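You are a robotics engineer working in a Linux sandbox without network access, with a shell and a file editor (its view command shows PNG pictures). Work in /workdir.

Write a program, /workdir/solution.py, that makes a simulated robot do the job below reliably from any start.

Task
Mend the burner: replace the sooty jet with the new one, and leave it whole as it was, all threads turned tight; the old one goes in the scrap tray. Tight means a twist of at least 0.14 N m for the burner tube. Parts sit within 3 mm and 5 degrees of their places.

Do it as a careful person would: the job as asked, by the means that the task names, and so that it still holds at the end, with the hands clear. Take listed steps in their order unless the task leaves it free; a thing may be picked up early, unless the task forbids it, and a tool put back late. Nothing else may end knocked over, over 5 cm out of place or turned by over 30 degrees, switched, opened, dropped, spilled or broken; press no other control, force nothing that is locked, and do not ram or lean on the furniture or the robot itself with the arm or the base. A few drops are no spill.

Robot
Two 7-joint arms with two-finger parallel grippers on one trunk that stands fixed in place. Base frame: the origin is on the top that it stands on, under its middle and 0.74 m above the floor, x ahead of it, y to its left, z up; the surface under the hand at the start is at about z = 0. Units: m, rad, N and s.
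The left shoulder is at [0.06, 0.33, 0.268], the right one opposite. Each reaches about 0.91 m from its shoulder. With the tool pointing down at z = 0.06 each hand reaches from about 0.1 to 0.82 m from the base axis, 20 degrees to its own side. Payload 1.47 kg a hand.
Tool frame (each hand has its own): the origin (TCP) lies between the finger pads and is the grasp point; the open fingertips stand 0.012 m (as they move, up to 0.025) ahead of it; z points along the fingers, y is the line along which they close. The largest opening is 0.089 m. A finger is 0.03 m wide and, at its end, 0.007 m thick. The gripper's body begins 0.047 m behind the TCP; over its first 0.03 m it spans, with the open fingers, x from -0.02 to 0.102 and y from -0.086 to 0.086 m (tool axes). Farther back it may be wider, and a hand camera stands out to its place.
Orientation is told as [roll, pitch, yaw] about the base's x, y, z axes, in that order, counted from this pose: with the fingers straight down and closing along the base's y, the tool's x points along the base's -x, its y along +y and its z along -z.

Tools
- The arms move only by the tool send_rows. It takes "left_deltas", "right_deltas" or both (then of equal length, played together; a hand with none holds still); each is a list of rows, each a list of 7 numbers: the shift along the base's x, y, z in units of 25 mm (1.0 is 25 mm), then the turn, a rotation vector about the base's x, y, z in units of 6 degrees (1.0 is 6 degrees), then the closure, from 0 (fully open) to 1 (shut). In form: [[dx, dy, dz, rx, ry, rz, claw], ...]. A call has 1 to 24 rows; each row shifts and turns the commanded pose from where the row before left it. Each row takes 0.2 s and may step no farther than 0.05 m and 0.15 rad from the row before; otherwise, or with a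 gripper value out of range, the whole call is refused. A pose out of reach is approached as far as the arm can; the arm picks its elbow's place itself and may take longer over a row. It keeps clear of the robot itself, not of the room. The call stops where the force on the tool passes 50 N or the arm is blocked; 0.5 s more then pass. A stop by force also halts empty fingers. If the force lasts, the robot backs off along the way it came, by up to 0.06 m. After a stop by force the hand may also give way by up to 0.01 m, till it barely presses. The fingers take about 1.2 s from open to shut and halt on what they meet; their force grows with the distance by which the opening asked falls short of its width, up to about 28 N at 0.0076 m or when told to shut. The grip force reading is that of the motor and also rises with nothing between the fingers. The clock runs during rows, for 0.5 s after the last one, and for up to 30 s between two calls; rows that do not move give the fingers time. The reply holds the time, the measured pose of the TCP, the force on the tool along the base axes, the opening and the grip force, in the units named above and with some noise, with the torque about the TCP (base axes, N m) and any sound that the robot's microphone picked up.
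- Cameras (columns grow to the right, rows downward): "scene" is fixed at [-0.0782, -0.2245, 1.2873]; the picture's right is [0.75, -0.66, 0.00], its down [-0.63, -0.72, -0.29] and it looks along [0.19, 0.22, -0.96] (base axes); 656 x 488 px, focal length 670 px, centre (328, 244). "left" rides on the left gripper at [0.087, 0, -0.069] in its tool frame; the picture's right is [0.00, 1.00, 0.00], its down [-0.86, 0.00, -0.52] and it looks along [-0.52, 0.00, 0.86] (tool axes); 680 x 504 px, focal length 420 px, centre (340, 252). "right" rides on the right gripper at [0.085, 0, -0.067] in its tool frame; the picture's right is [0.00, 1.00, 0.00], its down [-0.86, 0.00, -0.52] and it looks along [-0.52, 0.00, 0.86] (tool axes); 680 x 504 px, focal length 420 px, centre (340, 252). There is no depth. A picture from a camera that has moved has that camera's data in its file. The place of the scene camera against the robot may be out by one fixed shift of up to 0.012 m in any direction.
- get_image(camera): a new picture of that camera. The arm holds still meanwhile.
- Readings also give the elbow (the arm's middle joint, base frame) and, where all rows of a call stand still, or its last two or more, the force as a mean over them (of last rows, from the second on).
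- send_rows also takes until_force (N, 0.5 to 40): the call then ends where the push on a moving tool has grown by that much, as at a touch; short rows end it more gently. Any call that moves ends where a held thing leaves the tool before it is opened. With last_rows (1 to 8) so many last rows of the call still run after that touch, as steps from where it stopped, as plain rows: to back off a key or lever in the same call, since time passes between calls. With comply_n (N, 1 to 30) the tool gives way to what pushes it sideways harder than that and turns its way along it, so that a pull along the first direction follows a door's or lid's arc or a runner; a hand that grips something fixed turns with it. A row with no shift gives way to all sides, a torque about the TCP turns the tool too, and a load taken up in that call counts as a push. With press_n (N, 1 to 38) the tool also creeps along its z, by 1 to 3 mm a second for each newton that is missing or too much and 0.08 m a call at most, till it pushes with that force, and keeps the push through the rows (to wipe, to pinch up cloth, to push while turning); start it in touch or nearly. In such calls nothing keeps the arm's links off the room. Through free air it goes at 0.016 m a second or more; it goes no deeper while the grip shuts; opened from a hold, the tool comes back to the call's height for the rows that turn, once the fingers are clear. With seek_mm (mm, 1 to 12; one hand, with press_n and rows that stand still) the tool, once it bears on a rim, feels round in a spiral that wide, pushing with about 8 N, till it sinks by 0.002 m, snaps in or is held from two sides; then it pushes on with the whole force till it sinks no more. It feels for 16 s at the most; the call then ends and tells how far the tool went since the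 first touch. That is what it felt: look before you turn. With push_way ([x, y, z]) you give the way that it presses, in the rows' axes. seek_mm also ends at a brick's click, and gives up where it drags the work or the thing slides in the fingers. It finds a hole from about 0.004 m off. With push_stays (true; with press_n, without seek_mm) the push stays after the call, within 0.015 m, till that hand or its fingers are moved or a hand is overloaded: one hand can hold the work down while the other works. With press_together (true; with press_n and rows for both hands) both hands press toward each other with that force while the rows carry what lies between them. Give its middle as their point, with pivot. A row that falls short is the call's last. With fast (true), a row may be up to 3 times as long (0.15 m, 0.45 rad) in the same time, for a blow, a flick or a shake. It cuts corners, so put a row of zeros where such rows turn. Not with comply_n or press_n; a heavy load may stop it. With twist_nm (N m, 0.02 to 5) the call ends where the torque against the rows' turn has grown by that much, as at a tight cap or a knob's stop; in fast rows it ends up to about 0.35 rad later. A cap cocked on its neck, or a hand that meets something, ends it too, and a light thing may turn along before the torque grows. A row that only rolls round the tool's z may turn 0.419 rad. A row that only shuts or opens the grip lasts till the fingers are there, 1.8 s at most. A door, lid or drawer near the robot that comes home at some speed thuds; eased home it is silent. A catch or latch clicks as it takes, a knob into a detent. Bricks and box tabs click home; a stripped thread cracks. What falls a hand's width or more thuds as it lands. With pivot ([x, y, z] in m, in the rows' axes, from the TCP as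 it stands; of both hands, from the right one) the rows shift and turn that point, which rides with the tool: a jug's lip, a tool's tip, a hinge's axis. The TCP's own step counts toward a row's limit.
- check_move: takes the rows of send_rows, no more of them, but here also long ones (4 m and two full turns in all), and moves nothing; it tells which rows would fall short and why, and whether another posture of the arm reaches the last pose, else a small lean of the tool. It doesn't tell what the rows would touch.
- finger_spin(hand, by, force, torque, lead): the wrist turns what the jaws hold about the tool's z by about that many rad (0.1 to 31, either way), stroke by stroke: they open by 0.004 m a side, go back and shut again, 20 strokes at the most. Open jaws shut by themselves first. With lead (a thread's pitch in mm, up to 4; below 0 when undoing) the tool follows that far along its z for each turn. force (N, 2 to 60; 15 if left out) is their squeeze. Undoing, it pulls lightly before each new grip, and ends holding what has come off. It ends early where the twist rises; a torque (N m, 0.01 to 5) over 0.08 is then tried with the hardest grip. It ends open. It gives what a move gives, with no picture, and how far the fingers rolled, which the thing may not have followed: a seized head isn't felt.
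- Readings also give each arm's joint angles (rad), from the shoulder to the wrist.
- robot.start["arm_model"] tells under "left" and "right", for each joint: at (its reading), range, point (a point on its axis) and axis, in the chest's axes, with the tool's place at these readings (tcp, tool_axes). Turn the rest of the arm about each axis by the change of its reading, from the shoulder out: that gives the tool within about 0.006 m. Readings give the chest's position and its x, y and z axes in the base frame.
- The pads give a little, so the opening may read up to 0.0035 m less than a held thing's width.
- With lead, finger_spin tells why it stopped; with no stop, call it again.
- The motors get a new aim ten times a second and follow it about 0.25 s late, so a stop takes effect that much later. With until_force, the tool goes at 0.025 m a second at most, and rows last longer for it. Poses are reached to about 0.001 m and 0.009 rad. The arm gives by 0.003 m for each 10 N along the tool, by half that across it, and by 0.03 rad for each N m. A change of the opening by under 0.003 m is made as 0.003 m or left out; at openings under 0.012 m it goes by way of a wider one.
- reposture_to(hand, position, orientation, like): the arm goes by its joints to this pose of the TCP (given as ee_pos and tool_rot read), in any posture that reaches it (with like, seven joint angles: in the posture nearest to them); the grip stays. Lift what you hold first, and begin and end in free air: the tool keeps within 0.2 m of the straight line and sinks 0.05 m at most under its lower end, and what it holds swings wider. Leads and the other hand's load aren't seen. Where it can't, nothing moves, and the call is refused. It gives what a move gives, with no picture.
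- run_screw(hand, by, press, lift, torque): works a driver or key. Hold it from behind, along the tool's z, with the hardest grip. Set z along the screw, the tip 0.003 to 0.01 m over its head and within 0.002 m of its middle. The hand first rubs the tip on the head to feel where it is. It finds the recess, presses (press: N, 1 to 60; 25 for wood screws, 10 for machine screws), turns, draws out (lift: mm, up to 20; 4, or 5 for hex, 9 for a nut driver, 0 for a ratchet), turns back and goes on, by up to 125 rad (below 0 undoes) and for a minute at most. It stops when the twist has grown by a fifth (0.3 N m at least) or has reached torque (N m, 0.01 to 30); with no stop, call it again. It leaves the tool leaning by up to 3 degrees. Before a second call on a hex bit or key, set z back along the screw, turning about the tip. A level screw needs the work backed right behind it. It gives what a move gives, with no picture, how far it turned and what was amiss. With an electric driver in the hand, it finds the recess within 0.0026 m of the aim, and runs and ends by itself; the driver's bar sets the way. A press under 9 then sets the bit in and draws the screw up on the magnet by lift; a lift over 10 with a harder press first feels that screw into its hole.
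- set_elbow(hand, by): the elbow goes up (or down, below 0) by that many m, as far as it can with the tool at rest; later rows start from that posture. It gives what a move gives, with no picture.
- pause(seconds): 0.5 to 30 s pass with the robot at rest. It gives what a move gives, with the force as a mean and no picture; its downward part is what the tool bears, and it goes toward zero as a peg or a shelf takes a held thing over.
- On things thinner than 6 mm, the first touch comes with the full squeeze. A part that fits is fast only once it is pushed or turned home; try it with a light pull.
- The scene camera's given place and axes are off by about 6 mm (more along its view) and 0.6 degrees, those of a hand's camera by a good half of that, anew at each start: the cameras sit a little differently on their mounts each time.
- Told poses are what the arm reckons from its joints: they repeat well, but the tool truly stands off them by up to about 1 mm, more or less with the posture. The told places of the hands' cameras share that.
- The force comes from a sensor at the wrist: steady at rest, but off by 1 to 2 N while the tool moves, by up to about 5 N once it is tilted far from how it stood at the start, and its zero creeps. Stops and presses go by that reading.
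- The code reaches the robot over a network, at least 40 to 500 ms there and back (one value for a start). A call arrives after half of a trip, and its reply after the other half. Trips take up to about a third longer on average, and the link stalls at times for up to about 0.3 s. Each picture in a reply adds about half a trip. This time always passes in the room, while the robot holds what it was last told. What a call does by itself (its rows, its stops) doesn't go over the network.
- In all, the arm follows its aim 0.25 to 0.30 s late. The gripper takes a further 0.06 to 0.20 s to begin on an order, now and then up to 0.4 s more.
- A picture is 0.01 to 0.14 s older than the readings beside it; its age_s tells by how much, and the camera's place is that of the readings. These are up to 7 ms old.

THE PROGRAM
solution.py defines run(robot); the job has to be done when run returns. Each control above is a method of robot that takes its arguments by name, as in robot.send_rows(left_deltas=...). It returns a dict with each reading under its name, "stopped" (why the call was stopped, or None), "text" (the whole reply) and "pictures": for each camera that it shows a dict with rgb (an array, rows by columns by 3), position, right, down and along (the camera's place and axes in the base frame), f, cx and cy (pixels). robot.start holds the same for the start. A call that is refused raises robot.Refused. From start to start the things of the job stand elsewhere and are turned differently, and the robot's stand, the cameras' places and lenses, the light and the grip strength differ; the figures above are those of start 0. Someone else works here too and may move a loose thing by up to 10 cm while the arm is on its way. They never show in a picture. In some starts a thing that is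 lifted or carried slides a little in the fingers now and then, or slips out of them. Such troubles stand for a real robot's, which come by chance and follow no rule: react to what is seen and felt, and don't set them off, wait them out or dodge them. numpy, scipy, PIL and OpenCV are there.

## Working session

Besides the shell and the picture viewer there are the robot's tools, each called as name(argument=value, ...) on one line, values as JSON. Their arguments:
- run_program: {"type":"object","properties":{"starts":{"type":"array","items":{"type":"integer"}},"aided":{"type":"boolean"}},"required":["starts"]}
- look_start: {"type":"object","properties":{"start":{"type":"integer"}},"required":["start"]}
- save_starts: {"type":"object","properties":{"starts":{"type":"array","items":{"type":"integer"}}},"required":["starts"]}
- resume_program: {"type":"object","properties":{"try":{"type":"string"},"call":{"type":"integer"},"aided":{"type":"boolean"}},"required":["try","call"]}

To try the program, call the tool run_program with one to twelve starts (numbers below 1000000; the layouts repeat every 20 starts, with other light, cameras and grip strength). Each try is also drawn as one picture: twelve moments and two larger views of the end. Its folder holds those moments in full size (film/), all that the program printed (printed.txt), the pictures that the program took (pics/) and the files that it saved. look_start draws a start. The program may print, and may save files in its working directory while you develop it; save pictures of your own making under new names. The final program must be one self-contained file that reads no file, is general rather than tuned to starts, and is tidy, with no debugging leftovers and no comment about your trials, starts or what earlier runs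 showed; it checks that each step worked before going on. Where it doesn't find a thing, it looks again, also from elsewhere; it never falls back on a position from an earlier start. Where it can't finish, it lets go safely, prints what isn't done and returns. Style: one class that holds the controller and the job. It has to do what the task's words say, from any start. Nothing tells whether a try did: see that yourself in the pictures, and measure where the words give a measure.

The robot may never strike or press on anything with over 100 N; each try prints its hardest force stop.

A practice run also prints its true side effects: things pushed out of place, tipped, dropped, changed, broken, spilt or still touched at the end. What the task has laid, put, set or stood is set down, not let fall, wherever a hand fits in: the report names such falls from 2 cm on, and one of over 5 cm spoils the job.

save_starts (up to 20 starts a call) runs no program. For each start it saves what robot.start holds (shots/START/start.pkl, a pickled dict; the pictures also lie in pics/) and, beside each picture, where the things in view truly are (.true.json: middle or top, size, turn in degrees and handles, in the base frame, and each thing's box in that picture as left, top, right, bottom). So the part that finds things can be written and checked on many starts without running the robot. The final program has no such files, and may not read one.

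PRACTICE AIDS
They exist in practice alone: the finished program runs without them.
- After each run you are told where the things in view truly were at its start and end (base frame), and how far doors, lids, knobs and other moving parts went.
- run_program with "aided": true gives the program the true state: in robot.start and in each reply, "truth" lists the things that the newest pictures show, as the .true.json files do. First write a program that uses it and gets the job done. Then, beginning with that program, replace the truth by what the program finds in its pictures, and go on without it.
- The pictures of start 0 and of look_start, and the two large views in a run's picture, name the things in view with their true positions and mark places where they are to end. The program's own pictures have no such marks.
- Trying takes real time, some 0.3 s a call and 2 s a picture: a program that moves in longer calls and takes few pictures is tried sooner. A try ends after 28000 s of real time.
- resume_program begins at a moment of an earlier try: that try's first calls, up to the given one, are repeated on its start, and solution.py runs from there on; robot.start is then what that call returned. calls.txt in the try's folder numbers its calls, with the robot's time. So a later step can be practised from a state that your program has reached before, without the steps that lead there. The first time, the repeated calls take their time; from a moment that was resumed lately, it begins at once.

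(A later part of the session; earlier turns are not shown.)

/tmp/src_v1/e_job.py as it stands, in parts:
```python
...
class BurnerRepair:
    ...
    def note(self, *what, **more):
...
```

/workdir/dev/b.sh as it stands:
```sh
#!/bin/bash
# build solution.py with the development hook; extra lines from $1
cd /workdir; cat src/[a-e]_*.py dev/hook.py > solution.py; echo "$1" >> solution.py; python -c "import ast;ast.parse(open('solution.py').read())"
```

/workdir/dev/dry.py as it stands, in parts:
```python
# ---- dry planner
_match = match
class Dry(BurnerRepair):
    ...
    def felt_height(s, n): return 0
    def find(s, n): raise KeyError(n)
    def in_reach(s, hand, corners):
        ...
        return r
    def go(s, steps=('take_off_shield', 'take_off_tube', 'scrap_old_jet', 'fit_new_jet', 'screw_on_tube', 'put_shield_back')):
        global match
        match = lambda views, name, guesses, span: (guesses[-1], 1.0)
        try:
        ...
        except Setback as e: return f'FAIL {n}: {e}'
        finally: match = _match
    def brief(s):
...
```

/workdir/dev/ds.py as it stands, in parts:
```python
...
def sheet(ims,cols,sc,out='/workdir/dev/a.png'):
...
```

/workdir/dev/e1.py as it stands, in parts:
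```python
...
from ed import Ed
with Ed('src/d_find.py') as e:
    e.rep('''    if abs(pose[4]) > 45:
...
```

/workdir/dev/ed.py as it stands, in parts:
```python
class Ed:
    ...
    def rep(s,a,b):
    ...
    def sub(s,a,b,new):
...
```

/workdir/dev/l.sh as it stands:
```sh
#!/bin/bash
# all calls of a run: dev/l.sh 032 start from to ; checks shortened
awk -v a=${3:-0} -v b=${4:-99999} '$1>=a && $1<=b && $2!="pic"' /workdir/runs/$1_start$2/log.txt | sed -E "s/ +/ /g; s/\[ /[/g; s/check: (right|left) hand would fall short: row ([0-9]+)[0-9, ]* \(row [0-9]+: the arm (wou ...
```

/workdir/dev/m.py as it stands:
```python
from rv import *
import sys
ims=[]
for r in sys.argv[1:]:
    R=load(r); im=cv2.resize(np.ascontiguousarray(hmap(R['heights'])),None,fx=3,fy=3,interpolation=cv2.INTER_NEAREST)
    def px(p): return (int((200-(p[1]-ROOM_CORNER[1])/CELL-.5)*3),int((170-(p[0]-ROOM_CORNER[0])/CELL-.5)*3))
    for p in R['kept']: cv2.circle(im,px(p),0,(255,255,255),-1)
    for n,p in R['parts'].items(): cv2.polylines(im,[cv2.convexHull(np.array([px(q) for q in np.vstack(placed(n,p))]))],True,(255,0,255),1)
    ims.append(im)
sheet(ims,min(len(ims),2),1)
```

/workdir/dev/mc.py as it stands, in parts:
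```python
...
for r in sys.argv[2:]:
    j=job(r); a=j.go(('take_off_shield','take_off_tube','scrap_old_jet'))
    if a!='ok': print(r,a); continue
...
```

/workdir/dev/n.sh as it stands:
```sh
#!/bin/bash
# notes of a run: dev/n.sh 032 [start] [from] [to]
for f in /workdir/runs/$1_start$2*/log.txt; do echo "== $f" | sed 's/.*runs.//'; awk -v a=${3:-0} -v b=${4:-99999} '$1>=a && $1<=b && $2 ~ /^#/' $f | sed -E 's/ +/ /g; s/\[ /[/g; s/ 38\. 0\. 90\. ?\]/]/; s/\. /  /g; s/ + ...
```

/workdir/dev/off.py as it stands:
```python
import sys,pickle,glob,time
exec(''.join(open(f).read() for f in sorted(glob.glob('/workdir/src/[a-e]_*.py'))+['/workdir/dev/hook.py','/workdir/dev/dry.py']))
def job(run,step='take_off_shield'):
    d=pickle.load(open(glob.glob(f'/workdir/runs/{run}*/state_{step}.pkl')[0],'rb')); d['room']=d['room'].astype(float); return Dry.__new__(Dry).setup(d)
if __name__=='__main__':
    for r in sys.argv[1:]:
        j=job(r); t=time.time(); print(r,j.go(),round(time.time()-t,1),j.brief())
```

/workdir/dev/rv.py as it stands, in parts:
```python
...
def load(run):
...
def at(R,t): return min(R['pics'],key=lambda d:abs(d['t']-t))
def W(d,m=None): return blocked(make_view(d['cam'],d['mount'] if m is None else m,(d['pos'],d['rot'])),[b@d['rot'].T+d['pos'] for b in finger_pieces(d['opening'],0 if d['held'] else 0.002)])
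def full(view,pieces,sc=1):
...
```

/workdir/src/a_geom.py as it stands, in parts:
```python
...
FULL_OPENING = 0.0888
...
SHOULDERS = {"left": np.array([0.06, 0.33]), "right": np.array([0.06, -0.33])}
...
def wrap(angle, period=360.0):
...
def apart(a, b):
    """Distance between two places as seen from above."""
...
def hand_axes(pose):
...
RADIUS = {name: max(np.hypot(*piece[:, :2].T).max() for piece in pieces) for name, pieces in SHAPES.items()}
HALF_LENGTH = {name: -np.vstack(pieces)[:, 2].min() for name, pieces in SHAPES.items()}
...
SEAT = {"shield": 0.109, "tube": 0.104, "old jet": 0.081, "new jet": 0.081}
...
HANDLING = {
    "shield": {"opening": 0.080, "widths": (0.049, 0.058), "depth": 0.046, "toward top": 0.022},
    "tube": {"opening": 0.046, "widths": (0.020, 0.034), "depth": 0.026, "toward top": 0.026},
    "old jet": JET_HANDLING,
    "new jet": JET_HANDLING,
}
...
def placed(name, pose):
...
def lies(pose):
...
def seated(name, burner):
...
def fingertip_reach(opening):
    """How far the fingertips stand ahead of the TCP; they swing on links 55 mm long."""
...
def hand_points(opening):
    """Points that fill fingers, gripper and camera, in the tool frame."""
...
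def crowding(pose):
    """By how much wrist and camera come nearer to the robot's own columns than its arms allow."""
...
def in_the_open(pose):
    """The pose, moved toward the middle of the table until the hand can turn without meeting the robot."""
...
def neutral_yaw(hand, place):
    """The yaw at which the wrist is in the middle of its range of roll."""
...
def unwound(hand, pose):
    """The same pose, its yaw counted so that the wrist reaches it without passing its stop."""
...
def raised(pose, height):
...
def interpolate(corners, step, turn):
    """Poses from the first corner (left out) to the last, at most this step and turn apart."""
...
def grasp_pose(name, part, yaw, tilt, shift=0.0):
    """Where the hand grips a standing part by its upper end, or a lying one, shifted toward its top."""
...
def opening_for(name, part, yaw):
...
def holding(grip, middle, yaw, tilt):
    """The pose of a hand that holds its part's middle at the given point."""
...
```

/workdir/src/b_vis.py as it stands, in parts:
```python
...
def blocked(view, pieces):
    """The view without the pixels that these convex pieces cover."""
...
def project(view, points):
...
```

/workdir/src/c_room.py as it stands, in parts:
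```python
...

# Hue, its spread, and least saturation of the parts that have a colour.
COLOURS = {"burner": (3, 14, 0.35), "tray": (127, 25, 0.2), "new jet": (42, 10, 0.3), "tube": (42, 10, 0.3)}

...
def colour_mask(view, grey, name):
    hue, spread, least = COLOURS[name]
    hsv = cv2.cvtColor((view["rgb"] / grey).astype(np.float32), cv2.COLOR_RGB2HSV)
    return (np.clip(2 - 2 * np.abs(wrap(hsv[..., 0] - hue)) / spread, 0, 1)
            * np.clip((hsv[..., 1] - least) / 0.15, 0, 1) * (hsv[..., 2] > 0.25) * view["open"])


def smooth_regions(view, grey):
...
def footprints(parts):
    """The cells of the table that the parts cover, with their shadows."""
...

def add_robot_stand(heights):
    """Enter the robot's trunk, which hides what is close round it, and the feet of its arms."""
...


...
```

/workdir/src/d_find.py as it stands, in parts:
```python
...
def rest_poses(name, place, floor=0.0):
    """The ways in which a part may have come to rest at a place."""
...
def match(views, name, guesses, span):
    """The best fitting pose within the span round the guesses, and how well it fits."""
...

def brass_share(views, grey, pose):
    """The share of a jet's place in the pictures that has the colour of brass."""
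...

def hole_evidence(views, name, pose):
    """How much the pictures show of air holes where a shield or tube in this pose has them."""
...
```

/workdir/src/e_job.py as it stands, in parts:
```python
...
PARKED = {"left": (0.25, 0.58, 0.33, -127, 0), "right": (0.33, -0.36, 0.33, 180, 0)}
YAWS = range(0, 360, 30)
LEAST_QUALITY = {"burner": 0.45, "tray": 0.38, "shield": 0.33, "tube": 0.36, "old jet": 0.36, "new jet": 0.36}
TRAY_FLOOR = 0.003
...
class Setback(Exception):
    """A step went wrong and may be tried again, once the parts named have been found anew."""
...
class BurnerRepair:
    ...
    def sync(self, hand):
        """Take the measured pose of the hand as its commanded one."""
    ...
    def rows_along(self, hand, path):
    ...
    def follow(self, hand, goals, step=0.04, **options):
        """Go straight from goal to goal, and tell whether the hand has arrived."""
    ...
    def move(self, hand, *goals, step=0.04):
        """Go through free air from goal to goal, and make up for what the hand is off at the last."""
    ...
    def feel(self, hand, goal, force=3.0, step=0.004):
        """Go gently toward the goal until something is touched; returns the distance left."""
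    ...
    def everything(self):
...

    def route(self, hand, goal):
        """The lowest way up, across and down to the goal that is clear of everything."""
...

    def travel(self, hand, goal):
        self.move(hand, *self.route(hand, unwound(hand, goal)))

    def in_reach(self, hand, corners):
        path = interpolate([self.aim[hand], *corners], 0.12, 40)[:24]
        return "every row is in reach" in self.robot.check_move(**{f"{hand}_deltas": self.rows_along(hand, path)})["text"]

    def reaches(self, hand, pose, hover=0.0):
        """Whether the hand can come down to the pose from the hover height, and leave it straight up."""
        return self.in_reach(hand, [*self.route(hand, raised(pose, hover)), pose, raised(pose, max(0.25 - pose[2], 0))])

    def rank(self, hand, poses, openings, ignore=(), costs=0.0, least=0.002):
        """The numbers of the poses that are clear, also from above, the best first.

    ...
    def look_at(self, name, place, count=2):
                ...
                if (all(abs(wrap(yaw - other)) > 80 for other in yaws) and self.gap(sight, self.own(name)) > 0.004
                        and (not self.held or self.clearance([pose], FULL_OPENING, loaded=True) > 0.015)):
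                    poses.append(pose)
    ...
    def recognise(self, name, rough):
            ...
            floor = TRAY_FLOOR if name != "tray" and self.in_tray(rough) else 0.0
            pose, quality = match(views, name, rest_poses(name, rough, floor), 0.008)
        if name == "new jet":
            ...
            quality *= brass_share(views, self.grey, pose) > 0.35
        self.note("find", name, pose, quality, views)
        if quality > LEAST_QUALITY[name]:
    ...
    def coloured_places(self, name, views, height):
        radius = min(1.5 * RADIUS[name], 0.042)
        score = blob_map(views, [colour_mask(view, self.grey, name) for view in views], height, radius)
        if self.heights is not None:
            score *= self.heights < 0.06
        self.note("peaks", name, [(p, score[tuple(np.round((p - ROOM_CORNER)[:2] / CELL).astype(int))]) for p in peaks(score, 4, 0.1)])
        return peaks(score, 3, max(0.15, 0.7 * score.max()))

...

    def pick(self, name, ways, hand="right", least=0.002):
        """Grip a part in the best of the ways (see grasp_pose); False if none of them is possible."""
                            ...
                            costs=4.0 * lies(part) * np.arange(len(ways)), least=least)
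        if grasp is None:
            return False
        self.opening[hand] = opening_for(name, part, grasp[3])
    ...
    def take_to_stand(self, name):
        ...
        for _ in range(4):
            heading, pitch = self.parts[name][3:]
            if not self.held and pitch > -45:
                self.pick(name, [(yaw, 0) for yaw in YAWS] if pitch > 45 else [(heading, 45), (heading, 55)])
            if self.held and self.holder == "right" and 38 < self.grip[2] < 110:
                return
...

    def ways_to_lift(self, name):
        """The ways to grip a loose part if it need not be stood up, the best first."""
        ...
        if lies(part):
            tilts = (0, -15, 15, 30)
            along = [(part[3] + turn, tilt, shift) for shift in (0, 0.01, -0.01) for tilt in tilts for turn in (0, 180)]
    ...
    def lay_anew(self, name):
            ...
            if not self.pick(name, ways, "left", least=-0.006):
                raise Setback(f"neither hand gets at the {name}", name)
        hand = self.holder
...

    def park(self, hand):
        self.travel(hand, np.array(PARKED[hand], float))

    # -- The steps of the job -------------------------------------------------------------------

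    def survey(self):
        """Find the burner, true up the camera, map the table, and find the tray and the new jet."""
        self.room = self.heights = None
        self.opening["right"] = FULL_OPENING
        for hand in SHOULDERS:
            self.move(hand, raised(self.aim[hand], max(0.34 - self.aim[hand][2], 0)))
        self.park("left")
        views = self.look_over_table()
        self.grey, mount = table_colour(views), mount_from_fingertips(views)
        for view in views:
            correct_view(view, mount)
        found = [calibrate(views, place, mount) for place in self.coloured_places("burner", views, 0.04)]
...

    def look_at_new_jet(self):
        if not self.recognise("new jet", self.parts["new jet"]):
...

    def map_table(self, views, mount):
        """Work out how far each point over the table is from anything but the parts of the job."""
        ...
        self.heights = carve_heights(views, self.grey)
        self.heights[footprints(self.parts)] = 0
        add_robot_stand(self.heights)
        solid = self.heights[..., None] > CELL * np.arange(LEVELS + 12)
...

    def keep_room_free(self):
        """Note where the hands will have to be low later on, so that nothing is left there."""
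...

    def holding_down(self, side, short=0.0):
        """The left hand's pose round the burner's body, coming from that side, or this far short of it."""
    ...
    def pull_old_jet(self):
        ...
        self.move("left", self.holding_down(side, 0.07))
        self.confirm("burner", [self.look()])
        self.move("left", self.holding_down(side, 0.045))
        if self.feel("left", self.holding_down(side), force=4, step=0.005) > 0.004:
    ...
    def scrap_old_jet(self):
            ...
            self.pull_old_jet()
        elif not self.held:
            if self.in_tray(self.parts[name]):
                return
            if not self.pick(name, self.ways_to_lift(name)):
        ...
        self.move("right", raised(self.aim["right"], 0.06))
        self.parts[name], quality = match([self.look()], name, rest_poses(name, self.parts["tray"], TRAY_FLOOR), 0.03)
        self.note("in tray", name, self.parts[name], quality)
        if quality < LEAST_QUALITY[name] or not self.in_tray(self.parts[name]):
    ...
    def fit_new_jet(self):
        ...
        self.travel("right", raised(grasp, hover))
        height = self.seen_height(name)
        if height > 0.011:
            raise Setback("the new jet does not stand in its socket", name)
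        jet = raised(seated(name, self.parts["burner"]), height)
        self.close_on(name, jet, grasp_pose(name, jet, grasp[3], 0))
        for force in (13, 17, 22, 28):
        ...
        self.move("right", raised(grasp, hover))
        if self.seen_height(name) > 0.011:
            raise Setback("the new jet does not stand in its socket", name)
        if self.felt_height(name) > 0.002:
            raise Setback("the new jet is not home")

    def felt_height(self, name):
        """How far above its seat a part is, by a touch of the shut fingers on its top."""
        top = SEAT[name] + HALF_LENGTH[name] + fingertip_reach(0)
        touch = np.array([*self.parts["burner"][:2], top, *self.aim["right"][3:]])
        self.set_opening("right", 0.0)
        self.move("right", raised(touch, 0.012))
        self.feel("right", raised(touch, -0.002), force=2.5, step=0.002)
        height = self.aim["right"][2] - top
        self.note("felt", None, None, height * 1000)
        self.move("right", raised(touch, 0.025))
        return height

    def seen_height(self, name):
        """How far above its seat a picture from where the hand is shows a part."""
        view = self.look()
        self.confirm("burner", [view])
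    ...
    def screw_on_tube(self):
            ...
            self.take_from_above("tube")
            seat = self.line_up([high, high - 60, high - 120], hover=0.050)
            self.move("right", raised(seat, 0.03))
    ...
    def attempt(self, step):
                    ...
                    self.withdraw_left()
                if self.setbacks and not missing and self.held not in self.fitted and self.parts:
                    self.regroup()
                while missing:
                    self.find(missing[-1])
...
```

```bash
cd /workdir/dev; cat vt.py | head -40; cat ed.py; cat > t1.py <<'E'
from rv import *
ims=[]
for r in ['047_start147','047_start151','047_start146','047_start149','043_start153','043_start140']:
    R=load(r)
    t=[float(l.split()[0]) for l in R['log'] if '# in tray' in l][0]
    d=at(R,t); v=W(d); c=np.array(d['T']['sooty jet']['centre']) if 'sooty jet' in d['T'] else R['parts']['tray'][:3]
    p=project(v,c).astype(int); im=full(v,None); im=np.pad(im,((80,80),(80,80),(0,0)))[p[1]:p[1]+160,p[0]:p[0]+160]; ims.append(im)
    hsv=cv2.cvtColor((v['rgb']/R['grey']).astype(np.float32),cv2.COLOR_RGB2HSV); print(r,np.round(hsv[p[1]-3:p[1]+4,p[0]-3:p[0]+4].reshape(-1,3).mean(0),2).tolist(),np.round(hsv[p[1]-3:p[1]+4,p[0]+40:p[0]+44].reshape(-1,3).mean(0),2).tolist())
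sheet(ims,6,1)
E
python t1.py
```

```text
import sys,glob; sys.path.insert(0,'/workdir/dev')
from ds import *
for f in sorted(glob.glob('/workdir/src/[a-d]_*.py')): exec(open(f).read())
np.set_printoptions(suppress=True,precision=2,linewidth=200)
def V(d,mount=np.zeros(6)): return blocked(make_view(d['cam'],mount,(d['pos'],d['rot'])),[b@d['rot'].T+d['pos'] for b in finger_pieces(d['opening'],0.002)])
def draw(view,pieces,half=None,sc=3):
    P,N=outline(view,pieces); P=station_points(P,pieces); px=project(view,P); c=px.mean(0) if len(px) else np.array([340,252]); half=half or 110
    u0,v0=c-half; M=np.array([[sc,0,-u0*sc],[0,sc,-v0*sc]],float)
    im=cv2.warpAffine(np.clip(view['rgb']*150/np.median(view['rgb']),0,255).astype(np.uint8),M,(int(2*half*sc),)*2,flags=cv2.INTER_CUBIC)
    for q in px@M[:,:2].T+M[:,2]: cv2.circle(im,tuple(int(round(a)) for a in q),1,(0,255,0),-1)
    return im
def hmap(H): return cv2.applyColorMap(np.clip(np.sqrt(H[::-1,::-1]/0.3)*255,0,255).astype(np.uint8),cv2.COLORMAP_TURBO)[...,::-1]
class Ed:
    def __init__(s,f): s.f='/workdir/'+f; s.s=open(s.f).read()
    def rep(s,a,b):
        assert s.s.count(a)==1,(s.s.count(a),a); s.s=s.s.replace(a,b); return s
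    def sub(s,a,b,new):
        assert s.s.count(a)==1,(s.s.count(a),a); i=s.s.index(a); j=s.s.index(b,i+1); s.s=s.s[:i]+new+s.s[j:]; return s
    def __enter__(s): return s
    def __exit__(s,e,*a):
        if e is None: open(s.f,'w').write(s.s)
047_start147 [28.030000686645508, 0.15000000596046448, 0.20999999344348907] [112.93000030517578, 0.3799999952316284, 0.3799999952316284]
047_start151 [33.68000030517578, 0.20000000298023224, 0.27000001072883606] [102.19000244140625, 0.3199999928474426, 0.4300000071525574]
047_start146 [59.029998779296875, 0.10000000149011612, 0.25] [128.1300048828125, 0.3499999940395355, 0.47999998927116394]
047_start149 [30.110000610351562, 0.18000000715255737, 0.27000001072883606] [90.48999786376953, 0.3400000035762787, 0.5400000214576721]
043_start153 [37.189998626708984, 0.1599999964237213, 0.28999999165534973] [99.56999969482422, 0.2800000011920929, 0.5600000023841858]
043_start140 [35.86000061035156, 0.15000000596046448, 0.2199999988079071] [117.27999877929688, 0.36000001430511475, 0.3799999952316284]
```

View /workdir/dev/a.png

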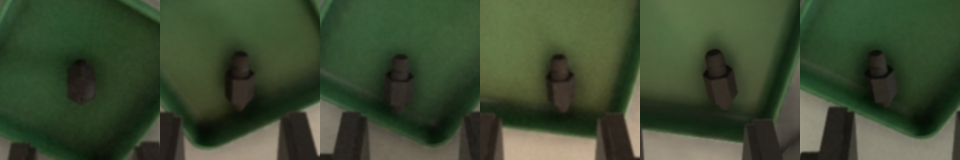

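```bash
cd /workdir/dev; python - <<'E'
from ed import Ed
with Ed('src/c_room.py') as e:
    e.rep('''# Hue, its spread, and least saturation of the parts that have a colour.
''','''# Hue, its spread, and least saturation of the parts that have a colour; the old jet is merely dark.
''')
    e.rep('''    hue, spread, least = COLOURS[name]
    hsv = cv2.cvtColor((view["rgb"] / grey).astype(np.float32), cv2.COLOR_RGB2HSV)
    return (np.clip''','''    hsv = cv2.cvtColor((view["rgb"] / grey).astype(np.float32), cv2.COLOR_RGB2HSV)
    if name == "old jet":
        return (hsv[..., 2] < 0.45) * ((hsv[..., 1] < 0.2) | (np.abs(wrap(hsv[..., 0] - 20)) < 50)) * view["open"]
    hue, spread, least = COLOURS[name]
    return (np.clip''')
with Ed('src/d_find.py') as e:
    e.sub('def brass_share(','def hole_evidence(','''def colour_contrast(views, grey, name, pose):
    """How much more of a part's colour the pictures show inside its outline than close round it."""
    coloured, area = np.zeros(2), np.ones(2)
    for view in views:
        shape, mask = np.zeros_like(view["open"]), colour_mask(view, grey, name)
        for piece in placed(name, pose):
            cv2.fillConvexPoly(shape, cv2.convexHull(np.round(project(view, piece) * 16).astype(np.int32)), 1, shift=4)
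        zones = np.array([shape, cv2.dilate(shape, np.ones((21, 21))) - cv2.dilate(shape, np.ones((7, 7)))]) * view["open"]
        coloured, area = coloured + (zones * mask).sum((1, 2)), area + zones.sum((1, 2))
    inside, around = coloured / area
    return inside - around


''')
E
cat > t1.py <<'E'
from rv import *
import os
for r in sorted(glob.glob('/workdir/runs/0[34]*/data.pkl')):
    r=r.split('/')[-2]
    if r<'036': continue
    try: R=load(r)
    except Exception as e: continue
    for i,l in enumerate(R['log']):
        m=re.search(r'# (find|in tray) (new jet|old jet) \[(.*?)\] q=([\d.]+) (err \[(.*?)\])?',l)
        if m:
            pose=np.array(m[3].split(),float)/[1e3,1e3,1e3,1,1]; ks=[int(x.split()[-1]) for x in R['log'][:i] if ' pic ' in x][-(1 if m[1]=='in tray' else 2):]
            c=colour_contrast([W(R['pics'][k]) for k in ks],R['grey'],m[2],pose); err=np.linalg.norm(np.array(m[6].split(),float)) if m[6] else -1
            print(r[:3],r[9:],m[2][:3],m[4],f'c={c:.2f}',f'err={err:.0f}',end=' | ')
E
python t1.py
```

```text
037 102 new 0.58 c=0.90 err=0 | 037 104 new 0.49 c=0.67 err=1 | 037 104 old 0.59 c=0.89 err=2 | 037 104 new 0.54 c=0.86 err=1 | 037 104 new 0.54 c=0.85 err=1 | 037 104 new 0.56 c=0.85 err=1 | 037 104 new 0.55 c=0.88 err=1 | 037 104 new 0.55 c=0.86 err=1 | 037 104 new 0.54 c=0.87 err=1 | 037 104 new 0.58 c=0.87 err=1 | 037 104 new 0.54 c=0.86 err=1 | 037 104 new 0.54 c=0.87 err=1 | 037 104 new 0.55 c=0.86 err=1 | 037 104 new 0.53 c=0.86 err=1 | 037 118 new 0.64 c=0.87 err=2 | 037 118 old 0.67 c=0.86 err=1 | 037 118 new 0.57 c=0.91 err=1 | 037 118 new 0.56 c=0.92 err=1 | 037 118 new 0.57 c=0.92 err=1 | 037 118 new 0.59 c=0.92 err=1 | 037 118 new 0.56 c=0.90 err=1 | 037 118 new 0.56 c=0.91 err=1 | 037 118 new 0.53 c=0.91 err=1 | 037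 118 new 0.52 c=0.90 err=2 | 037 118 new 0.58 c=0.91 err=2 | 037 118 new 0.56 c=0.91 err=1 | 037 118 new 0.57 c=0.90 err=1 | 040 120 new 0.64 c=0.89 err=1 | 040 121 new 0.75 c=0.86 err=1 | 040 122 new 0.59 c=0.92 err=1 | 040 123 new 0.44 c=0.88 err=0 | 040 124 new 0.65 c=0.91 err=0 | 040 125 new 0.69 c=0.91 err=1 | 040 126 new 0.60 c=0.81 err=1 | 040 127 new 0.46 c=0.89 err=1 | 040 128 new 0.73 c=0.87 err=0 | 040 138 new 0.63 c=0.90 err=1 | 041 129 new 0.63 c=0.84 err=1 | 041 130 new 0.45 c=0.86 err=2 | 041 131 new 0.75 c=0.92 err=2 | 041 132 new 0.56 c=0.86 err=0 | 041 133 new 0.69 c=0.93 err=1 | 041 134 new 0.49 c=0.90 err=2 | 041 135 new 0.61 c=0.80 err=0 | 041 136 new 0.44 c=0.90 err=1 | 041 137 new 0.63 c=0.84 err=2 | 041 139 new 0.00 c=0.00 err=78 | 041 139 new 0.52 c=0.87 err=0 | 042 140 new 0.72 c=0.92 err=0 | 042 142 new 0.46 c=0.89 err=0 | 042 146 new 0.50 c=0.89 err=1 | 042 153 new 0.67 c=0.93 err=1 | 043 140 new 0.61 c=0.91 err=0 | 043 140 old 0.63 c=0.86 err=1 | 043 142 new 0.50 c=0.90 err=0 | 043 146 new 0.51 c=0.89 err=1 | 043 146 old 0.62 c=0.90 err=2 | 043 153 new 0.54 c=0.91 err=1 | 043 153 old 0.70 c=0.88 err=1 | 047 142 new 0.53 c=0.91 err=0 | 047 144 new 0.56 c=0.81 err=1 | 047 144 old 0.57 c=0.90 err=1 | 047 144 new 0.60 c=0.81 err=1 | 047 144 new 0.58 c=0.80 err=1 | 047 144 new 0.27 c=0.56 err=142 | 047 144 new 0.64 c=0.79 err=1 | 047 144 new 0.59 c=0.82 err=1 | 047 144 new 0.25 c=0.53 err=142 | 047 144 new 0.66 c=0.81 err=1 | 047 144 new 0.26 c=0.52 err=146 | 047 144 new 0.33 c=0.45 err=1 | 047 144 new 0.63 c=0.91 err=1 | 047 144 new 0.65 c=0.90 err=0 | 047 144 new 0.28 c=0.55 err=142 | 047 144 new 0.60 c=0.83 err=1 | 047 144 new 0.28 c=0.05 err=137 | 047 144 new 0.57 c=0.83 err=1 | 047 144 new 0.61 c=0.92 err=0 | 047 144 new 0.25 c=0.51 err=146 |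 047 144 new 0.60 c=0.86 err=1 | 047 146 new 0.52 c=0.89 err=1 | 047 146 old 0.57 c=0.93 err=3 | 047 147 new 0.56 c=0.90 err=1 | 047 147 old 0.36 c=0.79 err=1 | 047 147 old 0.37 c=0.80 err=2 | 047 149 new 0.58 c=0.83 err=1 | 047 149 old 0.62 c=0.90 err=3 | 047 151 new 0.51 c=0.89 err=1 | 047 151 old 0.63 c=0.90 err=2 | 047 151 new 0.27 c=0.22 err=165 | 047 151 new 0.30 c=0.31 err=156 | 047 151 new 0.00 c=-0.05 err=76 | 047 151 new 0.29 c=0.26 err=115 | 047 151 new 0.39 c=0.36 err=138 | 047 151 new 0.34 c=0.15 err=119 | 047 151 new 0.37 c=0.47 err=139 | 047 151 new 0.28 c=0.12 err=106 | 047 151 new 0.31 c=0.40 err=138 | 047 151 new 0.30 c=0.17 err=112 | 047 151 new 0.32 c=0.37 err=134 | 047 151 new 0.00 c=0.09 err=113 | 047 151 new 0.36 c=0.47 err=134 | 
```

```bash
cd /workdir/dev; python - <<'E'
from ed import Ed
with Ed('src/d_find.py') as e:
    e.rep('''def hole_evidence(''','''def match_at_rest(views, grey, name, place, floor, span):
    """The pose in which a part rests near a place, and how well it fits; a jet must have its colour, too."""
    pose, quality = match(views, name, rest_poses(name, place, floor), span)
    return pose, quality * (colour_contrast(views, grey, name, pose) / 0.6 if "jet" in name else 1)


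def hole_evidence(''')
with Ed('src/c_room.py') as e:
    e.rep('''def add_robot_stand(''','''def erase_parts(heights, parts):
    """Take the parts out of the map, with the thin strips beside them that no picture has shown."""
    covered = footprints(parts)
    heights[covered] = 0
    thin = ~ndimage.binary_opening(heights > 0, np.ones((3, 3)))
    heights[thin & (heights < 0.05) & ndimage.binary_dilation(covered, np.ones((3, 3)), iterations=2)] = 0


def add_robot_stand(''')
with Ed('src/e_job.py') as e:
    e.rep('''        self.heights[footprints(self.parts)] = 0
''','''        erase_parts(self.heights, self.parts)
''')
    e.sub('    def route(self, hand, goal):','    def travel(','''    def crossing(self, hand, start, goal):
        """Both poses, raised as little as lets the hand go straight from the one to the other."""
        loaded = self.holder == hand and self.held is not None
        opening = self.open_for(self.held) if loaded else max(self.opening[hand], 0.028)

        def room(path):
            return np.inf if self.room is None else self.clearance(path, opening, (), loaded, hand)

        at_ends = min(max(room([raised(pose, up)]) for up in (0, 0.05, 0.1)) for pose in (start, goal))
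        for height in np.arange(max(min(start[2], goal[2]), 0.05), 0.41, 0.01):
            ends = [raised(pose, max(height - pose[2], 0)) for pose in (start, goal)]
            if room([ends[0], *interpolate(ends, 0.012, 8)]) > np.clip(at_ends - 0.002, 0.006, 0.014):
                break
        return ends

    def route(self, hand, goal):
        """A low way to the goal that is clear of everything, and on which the hand turns away from the robot."""
        start = self.aim[hand]
        if apart(start, goal) < 0.05 and abs(goal - start)[3:].max() < 20:
            return [*self.crossing(hand, start, goal), goal]
        leaving, arriving = self.crossing(hand, start, in_the_open(start)), self.crossing(hand, in_the_open(goal), goal)
        return [*leaving, *self.crossing(hand, leaving[1], arriving[0]), *arriving, goal]

''')
    e.sub('    def in_reach(','    def rank(','''    def in_reach(self, hand, corners):
        paths = (interpolate([self.aim[hand], *corners], 0.12 * scale, 40 * scale) for scale in (1, 2, 4))
        rows = self.rows_along(hand, next(path for path in paths if len(path) <= 24))
        return "every row is in reach" in self.robot.check_move(**{f"{hand}_deltas": rows})["text"]

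    def reaches(self, hand, pose, hover=0.0):
        """Whether the hand can come down to the pose from the hover height."""
        return self.in_reach(hand, [*self.route(hand, raised(pose, hover)), pose])

''')
    e.rep('''                        and (not self.held or self.clearance([pose], FULL_OPENING, loaded=True) > 0.015)):''',
          '''                        and self.clearance([pose], 0.028, loaded=bool(self.held)) > 0.015):''')
    e.sub('''            pose, quality = match(views, name, rest_poses(name, rough, floor), 0.008)''','''        self.note("find"''','''            pose, quality = match_at_rest(views, self.grey, name, rough, floor, 0.008)
''')
    e.rep('''        radius = min(1.5 * RADIUS[name], 0.042)
''','''        radius = min(1.5 * RADIUS[name], 0.042)
        if name == "new jet":
            brass = [1.2 * (piece - pose[:3]) + pose[:3] for other, pose in self.everything().items()
                     if other in ("burner", "tube") for piece in placed(other, pose)]
            views = [blocked(view, brass) for view in views]
''')
    e.rep('''raise Setback(f"neither hand gets at the {name}", name)''','''raise Setback(f"neither hand gets at the {name}")''')
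    e.rep('''        self.parts[name], quality = match([self.look()], name, rest_poses(name, self.parts["tray"], TRAY_FLOOR), 0.03)
''','''        self.parts[name], quality = match_at_rest([self.look()], self.grey, name, self.parts["tray"], TRAY_FLOOR, 0.03)
''')
    e.rep('''        height = self.seen_height(name)
        if height > 0.011:
            raise Setback("the new jet does not stand in its socket", name)
        jet =''','''        height = self.seen_height(name)
        if height > 0.011:
            height = self.felt_height(name)
            self.set_opening("right", opening)
        jet =''')
    e.rep('''        if self.seen_height(name) > 0.011:
            raise Setback("the new jet does not stand in its socket", name)
        if self.felt''','''        self.confirm("burner", [self.look()])
        if self.felt''')
    e.sub('    def felt_height(','    def seen_height(','''    def felt_height(self, name):
        """How far above its seat a jet stands, by a touch of the shut fingers on its top."""
        top = SEAT[name] + HALF_LENGTH[name] + fingertip_reach(0)
        touch = np.array([*self.parts["burner"][:2], top, *self.aim["right"][3:]])
        self.set_opening("right", 0.0)
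        self.move("right", raised(touch, 0.016))
        self.feel("right", raised(touch, -0.005), force=2.5, step=0.002)
        height = self.aim["right"][2] - top
        self.note("felt", None, None, height * 1000)
        self.move("right", raised(touch, 0.025))
        if not -0.003 < height < 0.011:
            raise Setback(f"the {name} does not stand in its socket", name)
        return height

''')
    e.rep('''    def park(self, hand):
        self.travel(hand, np.array(PARKED[hand], float))
''','''    def park(self, hand):
        self.travel(hand, np.array(PARKED[hand], float))

    def straighten(self, hand):
        """Bring an arm whose wrist has turned over back to its usual posture, high above the table."""
        joints, start = np.degrees(self.state[f"{hand}_joint angles"]), self.aim[hand]
        if joints[5] > 0 and abs(joints[4]) < 50:
            return
        place = (in_the_open(start)[:2] + PARKED[hand][:2]) / 2
        yaw = start[3] + neutral_yaw(hand, place) - neutral_yaw(hand, start)
        self.follow(hand, self.route(hand, np.array([*place, 0.35, yaw, start[4]])))
        if self.aim[hand][2] > 0.27:
            self.state = self.robot.reposture_to(hand=hand, position=PARKED[hand][:3], like=PARKED_JOINTS[hand],
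                                                 orientation=[0, 0, np.radians(wrap(PARKED[hand][3]))])
            self.sync(hand)
''')
    e.rep('''YAWS = range''','''PARKED_JOINTS = {"left": [-0.9, -0.5, 0.0, 2.25, 0.0, 1.45, 0.0], "right": [-0.1, -0.5, 0.0, 2.25, 0.0, 1.45, 0.0]}
YAWS = range''')
    e.rep('''                if self.setbacks and not missing and self.held not in self.fitted and self.parts:
                    self.regroup()
''','''                if self.parts and self.held not in self.fitted:
                    for hand in SHOULDERS:
                        self.straighten(hand)
                    if self.setbacks and not missing:
                        self.regroup()
''')
    e.rep("self.line_up([high, high - 60, high - 120], hover=0.050)","self.line_up(np.arange(high, low, -45), hover=0.050)")
E
cd ..; for s in 142 144; do grep "##" runs/047_start$s/log.txt; done; dev/n.sh 047 144 170 330 | cut -c1-130 | head -30;  python dev/m.py 047_start142 047_start144
```

```text
   0.0 ## survey call 0
  30.7 ## look_at_new_jet call 25
  45.8 ## take_off_shield call 32
  66.2 ## take_off_tube call 46
 159.7 ## scrap_old_jet call 102
   0.0 ## survey call 0
  41.5 ## look_at_new_jet call 27
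  57.6 ## take_off_shield call 35
  78.9 ## take_off_tube call 47
 185.3 ## scrap_old_jet call 102
 241.1 ## fit_new_jet call 136
047_start144/log.txt
 170.9 # weight None None q=2.90 
 174.0 # weight None None q=1.20 
 185.3 # confirm tube [170.2 49.7 40 320.7 90 ] q=0.71 err [0.2 0.7 0 ] y97 t0
 185.3 ## scrap_old_jet call 102
 203.1 # confirm burner [283.9 44.] q=0.81 err [-1.1 -0 0 ] y-90 t0
 211.2 # confirm burner [283.6 43.9] q=0.72 err [-0.4 -0.1 0 ] y-89 t0
 231.6 # confirm tray [214.1 204.8 9 -1.2 90 ] q=0.44 err [-0.9 -0.2 0 ] y-90 t0
 241.1 # in tray old jet [206.1 224.5 9 126.3 0 ] q=0.57 err [-0.9 0.5 -1 ] y-124 t90
 241.1 ## fit_new_jet call 136
 247.9 #! neither hand gets at the new jet
 275.2 # peaks new jet [80 -50.] 0.59; [175 55.] 0.58; [290 50.] 0.28; [255 -415.] 0.27;
 287.1 # brass new jet [78.1 -50.9 6 100.5 0 ] q=0.81 err [-0.9 0.1 0 ] y-153 t90
 287.1 # find new jet [78.1 -50.9 6 100.5 0 ] q=0.60 err [-0.9 0.1 0 ] y-153 t90
 292.2 #! neither hand gets at the new jet
 318.6 # peaks new jet [80 -50.] 0.58; [180 50.] 0.57; [290 50.] 0.28; [255 -410.] 0.27;
```

View /workdir/dev/a.png

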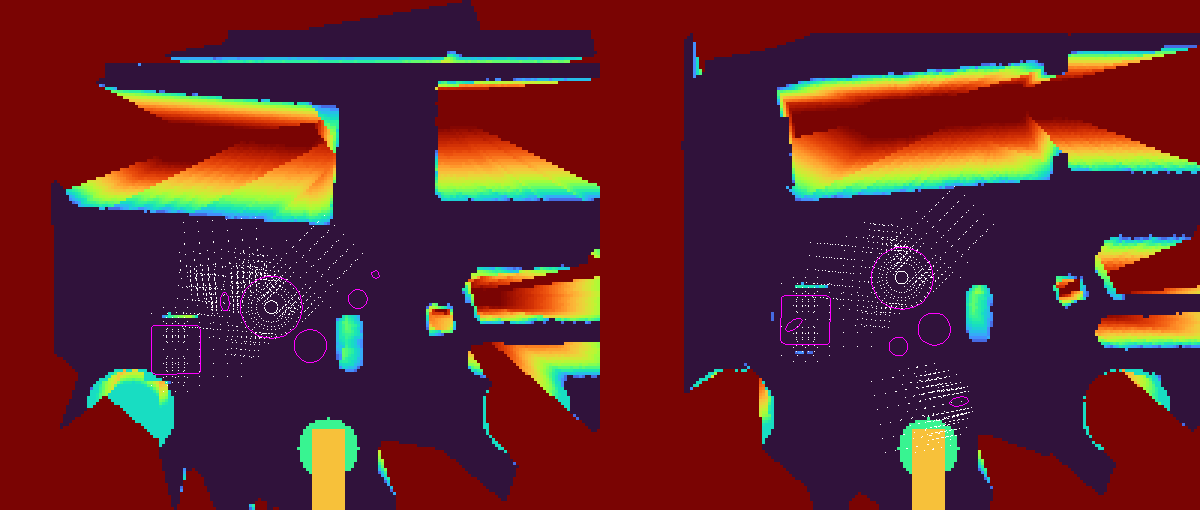

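```bash
cd /workdir; W=200 dev/l.sh 047 144 241 248 | head -30; dev/b.sh "RESUME=('047_start144','fit_new_jet'); STOP='screw_on_tube'"
```

```text
 241.1 r n1 p=[214.6 205.7 103.6] r=[0. -0.3 119.8] F=[-0.2, -0.2, -0.2] Tz=-0.01 op=28.4 q7=152 
 241.1 # in tray old jet [206.1 224.5 9. 126.3 0. ] q=0.57 err [-0.9 0.5 -1. ] y-124 t90
 241.1 ## fit_new_jet call 136
 247.9 r n23 p=[329.7 -359.9 330.5] r=[0. 0.2 -179.9] F=[-0.2, 0.0, -0.1] Tz=-0.02 op=28.4 q7=6 
 247.9 xleft r11 robots body; 0.036 m and 0.0 rad
 247.9 #! neither hand gets at the new jet
```

resume_program(try="047_start144", call=136, aided=true)

```text
start 144: the program ran to its end; ended at 330 s after 36 calls; force stops 0; side effects: none; picture: runs/049_start144/film.png
truly, at the start (base frame, m): wind shield middle [0.285, 0.045, 0.109], turned -90.0 degrees; new jet middle [0.079, -0.051, 0.006], turned -153.0 degrees; burner tube middle [0.285, 0.045, 0.104], turned -90.0 degrees; scrap tray top [0.215, 0.205, 0.004], turned -90.0 degrees; burner leaflet middle [0.53, 0.017, 0.133], turned -85.0 degrees; scrap tray middle [0.215, 0.205, 0.009], turned -90.0 degrees; bench burner middle [0.285, 0.045, 0.038], turned -90.0 degrees; small gas can middle [0.265, -0.235, 0.07], turned -90.0 degrees
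truly, at the end (base frame, m): wind shield middle [0.199, -0.01, 0.051], turned -65.0 degrees; new jet middle [0.079, -0.051, 0.006], turned -153.0 degrees; burner tube middle [0.17, 0.049, 0.04], turned 97.0 degrees; sooty jet middle [0.207, 0.224, 0.01], turned -124.0 degrees; scrap tray top [0.215, 0.205, 0.004], turned -90.0 degrees; small gas can middle [0.265, -0.235, 0.07], turned -90.0 degrees; thumbtack middle [0.195, -0.355, 0.016], turned -90.0 degrees; thumbtack middle [0.195, -0.395, 0.016], turned -90.0 degrees; thumbtack middle [0.195, -0.315, 0.016], turned -90.0 degrees; refill leaflet middle [0.564, -0.445, 0.133], turned -90.0 degrees; middling adapter nozzle middle [0.195, -0.44, 0.02], turned -90.0 degrees; thick adapter nozzle middle [0.195, -0.48, 0.02], turned -90.0 degrees; empty lighter middle [0.337, -0.635, 0.007], turned 3.0 degrees; empty lighter middle [0.261, -0.635, 0.007], turned -5.0 degrees; empty lighter middle [0.199, -0.635, 0.007], turned 6.0 degrees
Setback: neither hand gets at the new jet.
Setback: neither hand gets at the new jet.
Setback: neither hand gets at the new jet.
Setback: neither hand gets at the new jet.
Setback: neither hand gets at the new jet.
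Setback: neither hand gets at the new jet.
Setback: neither hand gets at the new jet.
Setback: neither hand gets at the new jet.
Setback: neither hand gets at the new jet.
Setback: neither hand gets at the new jet.
Setback: neither hand gets at the new jet.
Setback: neither hand gets at the new jet.
Not done: fit the new jet; screw the burner tube on tight; put the wind shield back.
t 329.4
```

```bash
cd /workdir/dev; cat > t2.py <<'E'
from off import *
j=job('047_start144','fit_new_jet'); n='new jet'; part=j.parts[n]
for w in j.ways_to_lift(n):
    if len(w)>2 and w[2]!=0: continue
    p=grasp_pose(n,part,*w); o=opening_for(n,part,w[0]); s=f'{wrap(w[0]):.0f},{w[1]}: '
    for h in SHOULDERS:
        q=unwound(h,p)
        s+=f'{h[0]} tw{q[3]-neutral_yaw(h,q):.0f} '+' '.join(f'{1000*j.clearance([raised(q,u) for u in (0,.02,.05,.1)],o,ig,hand=h):.0f}' for ig in [(n,),(n,'shield','tube')])+f' cr{crowding(q)*1000:.0f} | '
    print(s)
E
python t2.py
```

```text
101,0: l tw8 -3 -3 cr0 | r tw-165 -30 -30 cr0 | 
-79,0: l tw-172 -12 -12 cr9 | r tw15 -30 -30 cr9 | 
101,-15: l tw8 -7 -7 cr0 | r tw-165 -11 -11 cr0 | 
-79,-15: l tw-172 -23 -23 cr23 | r tw15 -23 -23 cr23 | 
101,15: l tw8 -23 -23 cr23 | r tw-165 -23 -23 cr23 | 
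-79,15: l tw-172 -12 -12 cr13 | r tw15 -12 -12 cr13 | 
101,30: l tw8 -27 -27 cr0 | r tw-165 -27 -27 cr0 | 
-79,30: l tw-172 -11 -11 cr19 | r tw15 -38 -38 cr19 | 
-169,0: l tw98 -10 -3 cr0 | r tw-75 -30 -30 cr0 | 
11,0: l tw-82 -23 -23 cr13 | r tw105 -30 -30 cr13 | 
-169,-15: l tw98 -20 5 cr0 | r tw-76 -20 5 cr0 | 
11,-15: l tw-82 -27 -27 cr26 | r tw105 -47 -47 cr26 | 
-169,15: l tw98 -27 -27 cr26 | r tw-75 -47 -47 cr26 | 
11,15: l tw-82 -23 -23 cr16 | r tw104 -23 -23 cr16 | 
-169,30: l tw98 -33 -33 cr6 | r tw-75 -73 -73 cr6 | 
11,30: l tw-82 -12 -12 cr12 | r tw104 -12 -12 cr12 | 
```

```bash
cd /workdir/dev; python - <<'E'
from ed import Ed
with Ed('src/e_job.py') as e:
    e.sub('    def pick(self','''        if grasp is None:
            return False''','''    def choose_grasp(self, name, ways, hand, least, ignore=()):
        """The hand's pose in the best of the ways to grip a part (see grasp_pose), if any is possible."""
        part = self.everything()[name]
        return self.choose(hand, [grasp_pose(name, part, *way) for way in ways],
                           [opening_for(name, part, way[0]) for way in ways], HANDLING[name]["depth"] + 0.022,
                           self.own(name) + ignore, costs=4.0 * lies(part) * np.arange(len(ways)), least=least)

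    def pick(self, name, ways, hand="right", least=0.002):
        """Grip a part in the best of the ways; False if none of them is possible."""
        part, hover = self.everything()[name], HANDLING[name]["depth"] + 0.022
        grasp = self.choose_grasp(name, ways, hand, least)
''')
    e.sub('    def keep_room_free(','    def holding_down(','''    def keep_free(self, pose, opening):
        """Note that a hand will have to be low at this pose later on, so that nothing is left there."""
        points = hand_points(opening) @ hand_axes(pose).T + pose[:3]
        self.kept_free = np.vstack([self.kept_free, points[points[:, 2] < 0.115]])

    def keep_way_free(self, jet):
        """Keep room for the best way to take a loose jet."""
        for hand, ways, least in (("right", self.ways_to_stand(jet), 0.002), ("right", self.ways_to_lift(jet), -0.006),
                                  ("left", self.ways_to_lift(jet), -0.006)):
            grasp = self.choose_grasp(jet, ways, hand, least, ("shield", "tube"))
            if grasp is not None:
                self.keep_free(grasp, opening_for(jet, self.parts[jet], grasp[3]))
                return

    def plan_room(self):
        """Keep room for all that the hands will have to do low over the table."""
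        if not self.recognise("new jet", self.parts["new jet"]):
            self.find("new jet")
        burner = self.parts["burner"]
        self.kept_free = np.vstack(placed("burner", burner))
        self.keep_way_free("new jet")
        inserting = [holding([-0.009, 0.022], seated("new jet", burner), yaw, -45) for yaw in (95, 115, 135)]
        self.keep_free(max(inserting, key=lambda pose: self.clearance([pose], 0.028, self.own("burner"))), 0.028)
        self.keep_free(np.array([*self.parts["tray"][:2], 0.04, 90, 0]), 0.028)
        self.keep_free(self.holding_down(85), FULL_OPENING)

''')
    e.sub('    def look_at_new_jet(self):','    def map_table(','')
    e.rep('def plan_room(self):','def look_at_new_jet(self):')
    e.rep('''"""Keep room for all that the hands will have to do low over the table."""''','''"""See how the new jet lies, and keep room for all that the hands will have to do low over the table."""''')
    e.sub('''            heading, pitch = self.parts[name][3:]
''','''            if self.held and self.holder == "right" and 38''','''            if not self.held:
                self.pick(name, self.ways_to_stand(name))
''')
    e.rep('''    def ways_to_lift(self, name):''','''    def ways_to_stand(self, name):
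        """The ways to grip a loose part such that it can be held upright."""
        heading, pitch = self.parts[name][3:]
        return [(yaw, 0) for yaw in YAWS] if pitch > 45 else [(heading, tilt) for tilt in (45, 55) if pitch > -45]

    def ways_to_lift(self, name):''')
    e.rep('tilts = (0, -15, 15, 30)','tilts = (0, -15, 15, 30, -30)')
    e.rep('''                raise Setback(f"neither hand gets at the {name}")''','''                if "jet" in name:
                    self.keep_way_free(name)
                    for other in ("shield", "tube"):
                        self.clear_away(other)
                raise Setback(f"neither hand gets at the {name}")''')
E
python - <<'E'
import numpy as np
print(list(np.broadcast([], 0.0+np.zeros(0))))
E
cat > t2.py <<'E'
from off import *
j=job('047_start144','fit_new_jet')
for k in range(3):
    j.out=[]; print(j.go(('fit_new_jet',)),j.brief())
    if 'new jet' in j.fitted: break
E
python t2.py; sed -i "s/    def find(s, n): raise KeyError(n)/    def find(s, n): raise KeyError(n)\n    def recognise(s, *a): return True/; s/steps=('take_off_shield',/steps=('look_at_new_jet', 'take_off_shield',/" dry.py; sed -i "s/j.go(('take_off_shield'/j.go(('look_at_new_jet','take_off_shield'/" mc.py; python off.py 047_start144 047_start142
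```

```text
[]
ok | choo:None choo:None chooL(78,-51,8,0)-3 plac:None plac:None plac:None plac:None plac:None plac:None plac:None plac:None plac:None plac:None placL(330,140,-25,0)14 set_L(330,140,-25,0)14 look(329,141,-120,10)17 choo(325,148,-121,45)15 line(295,24,-116,-45)22 fit_(284,44,-90,0)28Traceback (most recent call last):
  File "/workdir/dev/off.py", line 7, in <module>
    j=job(r); t=time.time(); print(r,j.go(),round(time.time()-t,1),j.brief())
                                     ~~~~^^
  File "<string>", line 1845, in go
  File "<string>", line 1537, in scrap_old_jet
  File "<string>", line 666, in match_at_rest
  File "<string>", line 654, in colour_contrast
KeyError: 'open'
```

```bash
cd /workdir/dev; sed -i "s/^_match = match/_match = match_at_rest/; s/global match$/global match_at_rest/; s/match = lambda views, name, guesses, span: (guesses\[-1\], 1.0)/match_at_rest = lambda views, grey, name, place, floor, span: (rest_poses(name, place, floor)[-1], 1.0)/; s/finally: match = _match/finally: match_at_rest = _match/" dry.py; python off.py 047_start144 047_start142; cd ..; dev/b.sh "RESUME=('047_start144','fit_new_jet'); STOP='screw_on_tube'"
```

```text
047_start144 ok 7.9 | choo:None choo(77,-50,-76,-15)5 | choo(285,45,1,0)87 set_(150,60,-17,0)39 | choo(285,45,-132,0)75 set_(380,170,134,0)23 | get_(287,40,-123,-12)66 scra(215,204,-134,0)18 | choo:None choo(77,-50,-76,-15)5 plac:None plac:None plac:None plac:None plac:None plac:None plac:None plac:None plac:None plac:None plac:None plac:None plac(330,249,55,-15)9 set_(330,249,55,-15)9 choo(322,245,-36,45)14 line(285,68,29,-45)16 fit_(285,45,90,0)52 | choo(380,170,93,0)18 line(285,45,87,0)86 | choo(150,60,-137,0)39 line(285,45,-89,0)77
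047_start142 ok 7.4 | choo:None choo(246,174,24,15)12 | choo(236,95,52,0)104 set_(170,30,137,0)18 | choo(236,95,-132,0)39 set_(350,180,139,0)20 | get_(236,90,-152,-12)21 scra(169,252,-109,-12)6 | choo:None choo(246,174,24,15)12 plac:None plac:None plac:None plac(340,-41,-166,15)10 set_(340,-41,-166,15)10 choo(332,-35,-77,45)20 line(252,79,-110,-45)16 fit_(236,95,-90,0)23 | choo(350,180,90,0)23 line(236,95,87,0)39 | choo(170,30,-163,0)12 line(236,95,-158,0)117
```

resume_program(try="047_start144", call=136, aided=true)

```text
start 144: the program ran to its end; ended at 455 s after 175 calls; force stops 0; side effects: none; picture: runs/050_start144/film.png
truly, at the start (base frame, m): wind shield middle [0.285, 0.045, 0.109], turned -90.0 degrees; new jet middle [0.079, -0.051, 0.006], turned -153.0 degrees; burner tube middle [0.285, 0.045, 0.104], turned -90.0 degrees; scrap tray top [0.215, 0.205, 0.004], turned -90.0 degrees; burner leaflet middle [0.53, 0.017, 0.133], turned -85.0 degrees; scrap tray middle [0.215, 0.205, 0.009], turned -90.0 degrees; bench burner middle [0.285, 0.045, 0.038], turned -90.0 degrees; small gas can middle [0.265, -0.235, 0.07], turned -90.0 degrees
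truly, at the end (base frame, m): wind shield middle [0.39, -0.16, 0.051], turned 115.0 degrees; new jet middle [0.079, -0.051, 0.006], turned -153.0 degrees; burner tube middle [0.17, 0.049, 0.04], turned 97.0 degrees; sooty jet middle [0.207, 0.224, 0.01], turned -124.0 degrees; scrap tray top [0.215, 0.205, 0.004], turned -90.0 degrees; small gas can middle [0.265, -0.235, 0.07], turned -90.0 degrees; thumbtack middle [0.195, -0.355, 0.016], turned -90.0 degrees; thumbtack middle [0.195, -0.395, 0.016], turned -90.0 degrees; thumbtack middle [0.195, -0.315, 0.016], turned -90.0 degrees; refill leaflet middle [0.564, -0.445, 0.133], turned -90.0 degrees; middling adapter nozzle middle [0.195, -0.44, 0.02], turned -90.0 degrees; thick adapter nozzle middle [0.195, -0.48, 0.02], turned -90.0 degrees; empty lighter middle [0.337, -0.635, 0.007], turned 3.0 degrees; empty lighter middle [0.261, -0.635, 0.007], turned -5.0 degrees; empty lighter middle [0.199, -0.635, 0.007], turned 6.0 degrees
Setback: neither hand gets at the new jet.
Setback: neither hand gets at the new jet.
Setback: neither hand gets at the new jet.
Setback: neither hand gets at the new jet.
Setback: neither hand gets at the new jet.
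Setback: neither hand gets at the new jet.
Setback: neither hand gets at the new jet.
Setback: neither hand gets at the new jet.
Setback: neither hand gets at the new jet.
Setback: neither hand gets at the new jet.
Setback: neither hand gets at the new jet.
Setback: neither hand gets at the new jet.
Not done: fit the new jet; screw the burner tube on tight; put the wind shield back.
t 455.0
```

```bash
cd /workdir; dev/n.sh 050 144; dev/b.sh "RESUME=('047_start142','scrap_old_jet'); STOP='screw_on_tube'"
```

```text
050_start144/log.txt
 0.0 ## fit_new_jet call 136
 256.4 # confirm shield [199 -9.7 51 55.5 90 ] q=0.52 err [-0 0.3 0 ] y-65 t0
 282.2 # confirm shield [389.6 -159.6 51 330 90 ] q=0.55 err [-0.4 0.4 0 ] y115 t0
 282.2 #! neither hand gets at the new jet
 290.4 #! neither hand gets at the new jet
 305.3 #! neither hand gets at the new jet
 320.3 #! neither hand gets at the new jet
 335.9 #! neither hand gets at the new jet
 351.4 #! neither hand gets at the new jet
 366.6 #! neither hand gets at the new jet
 382.2 #! neither hand gets at the new jet
 398.4 #! neither hand gets at the new jet
 413.7 #! neither hand gets at the new jet
 429.1 #! neither hand gets at the new jet
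 445.5 #! neither hand gets at the new jet
```

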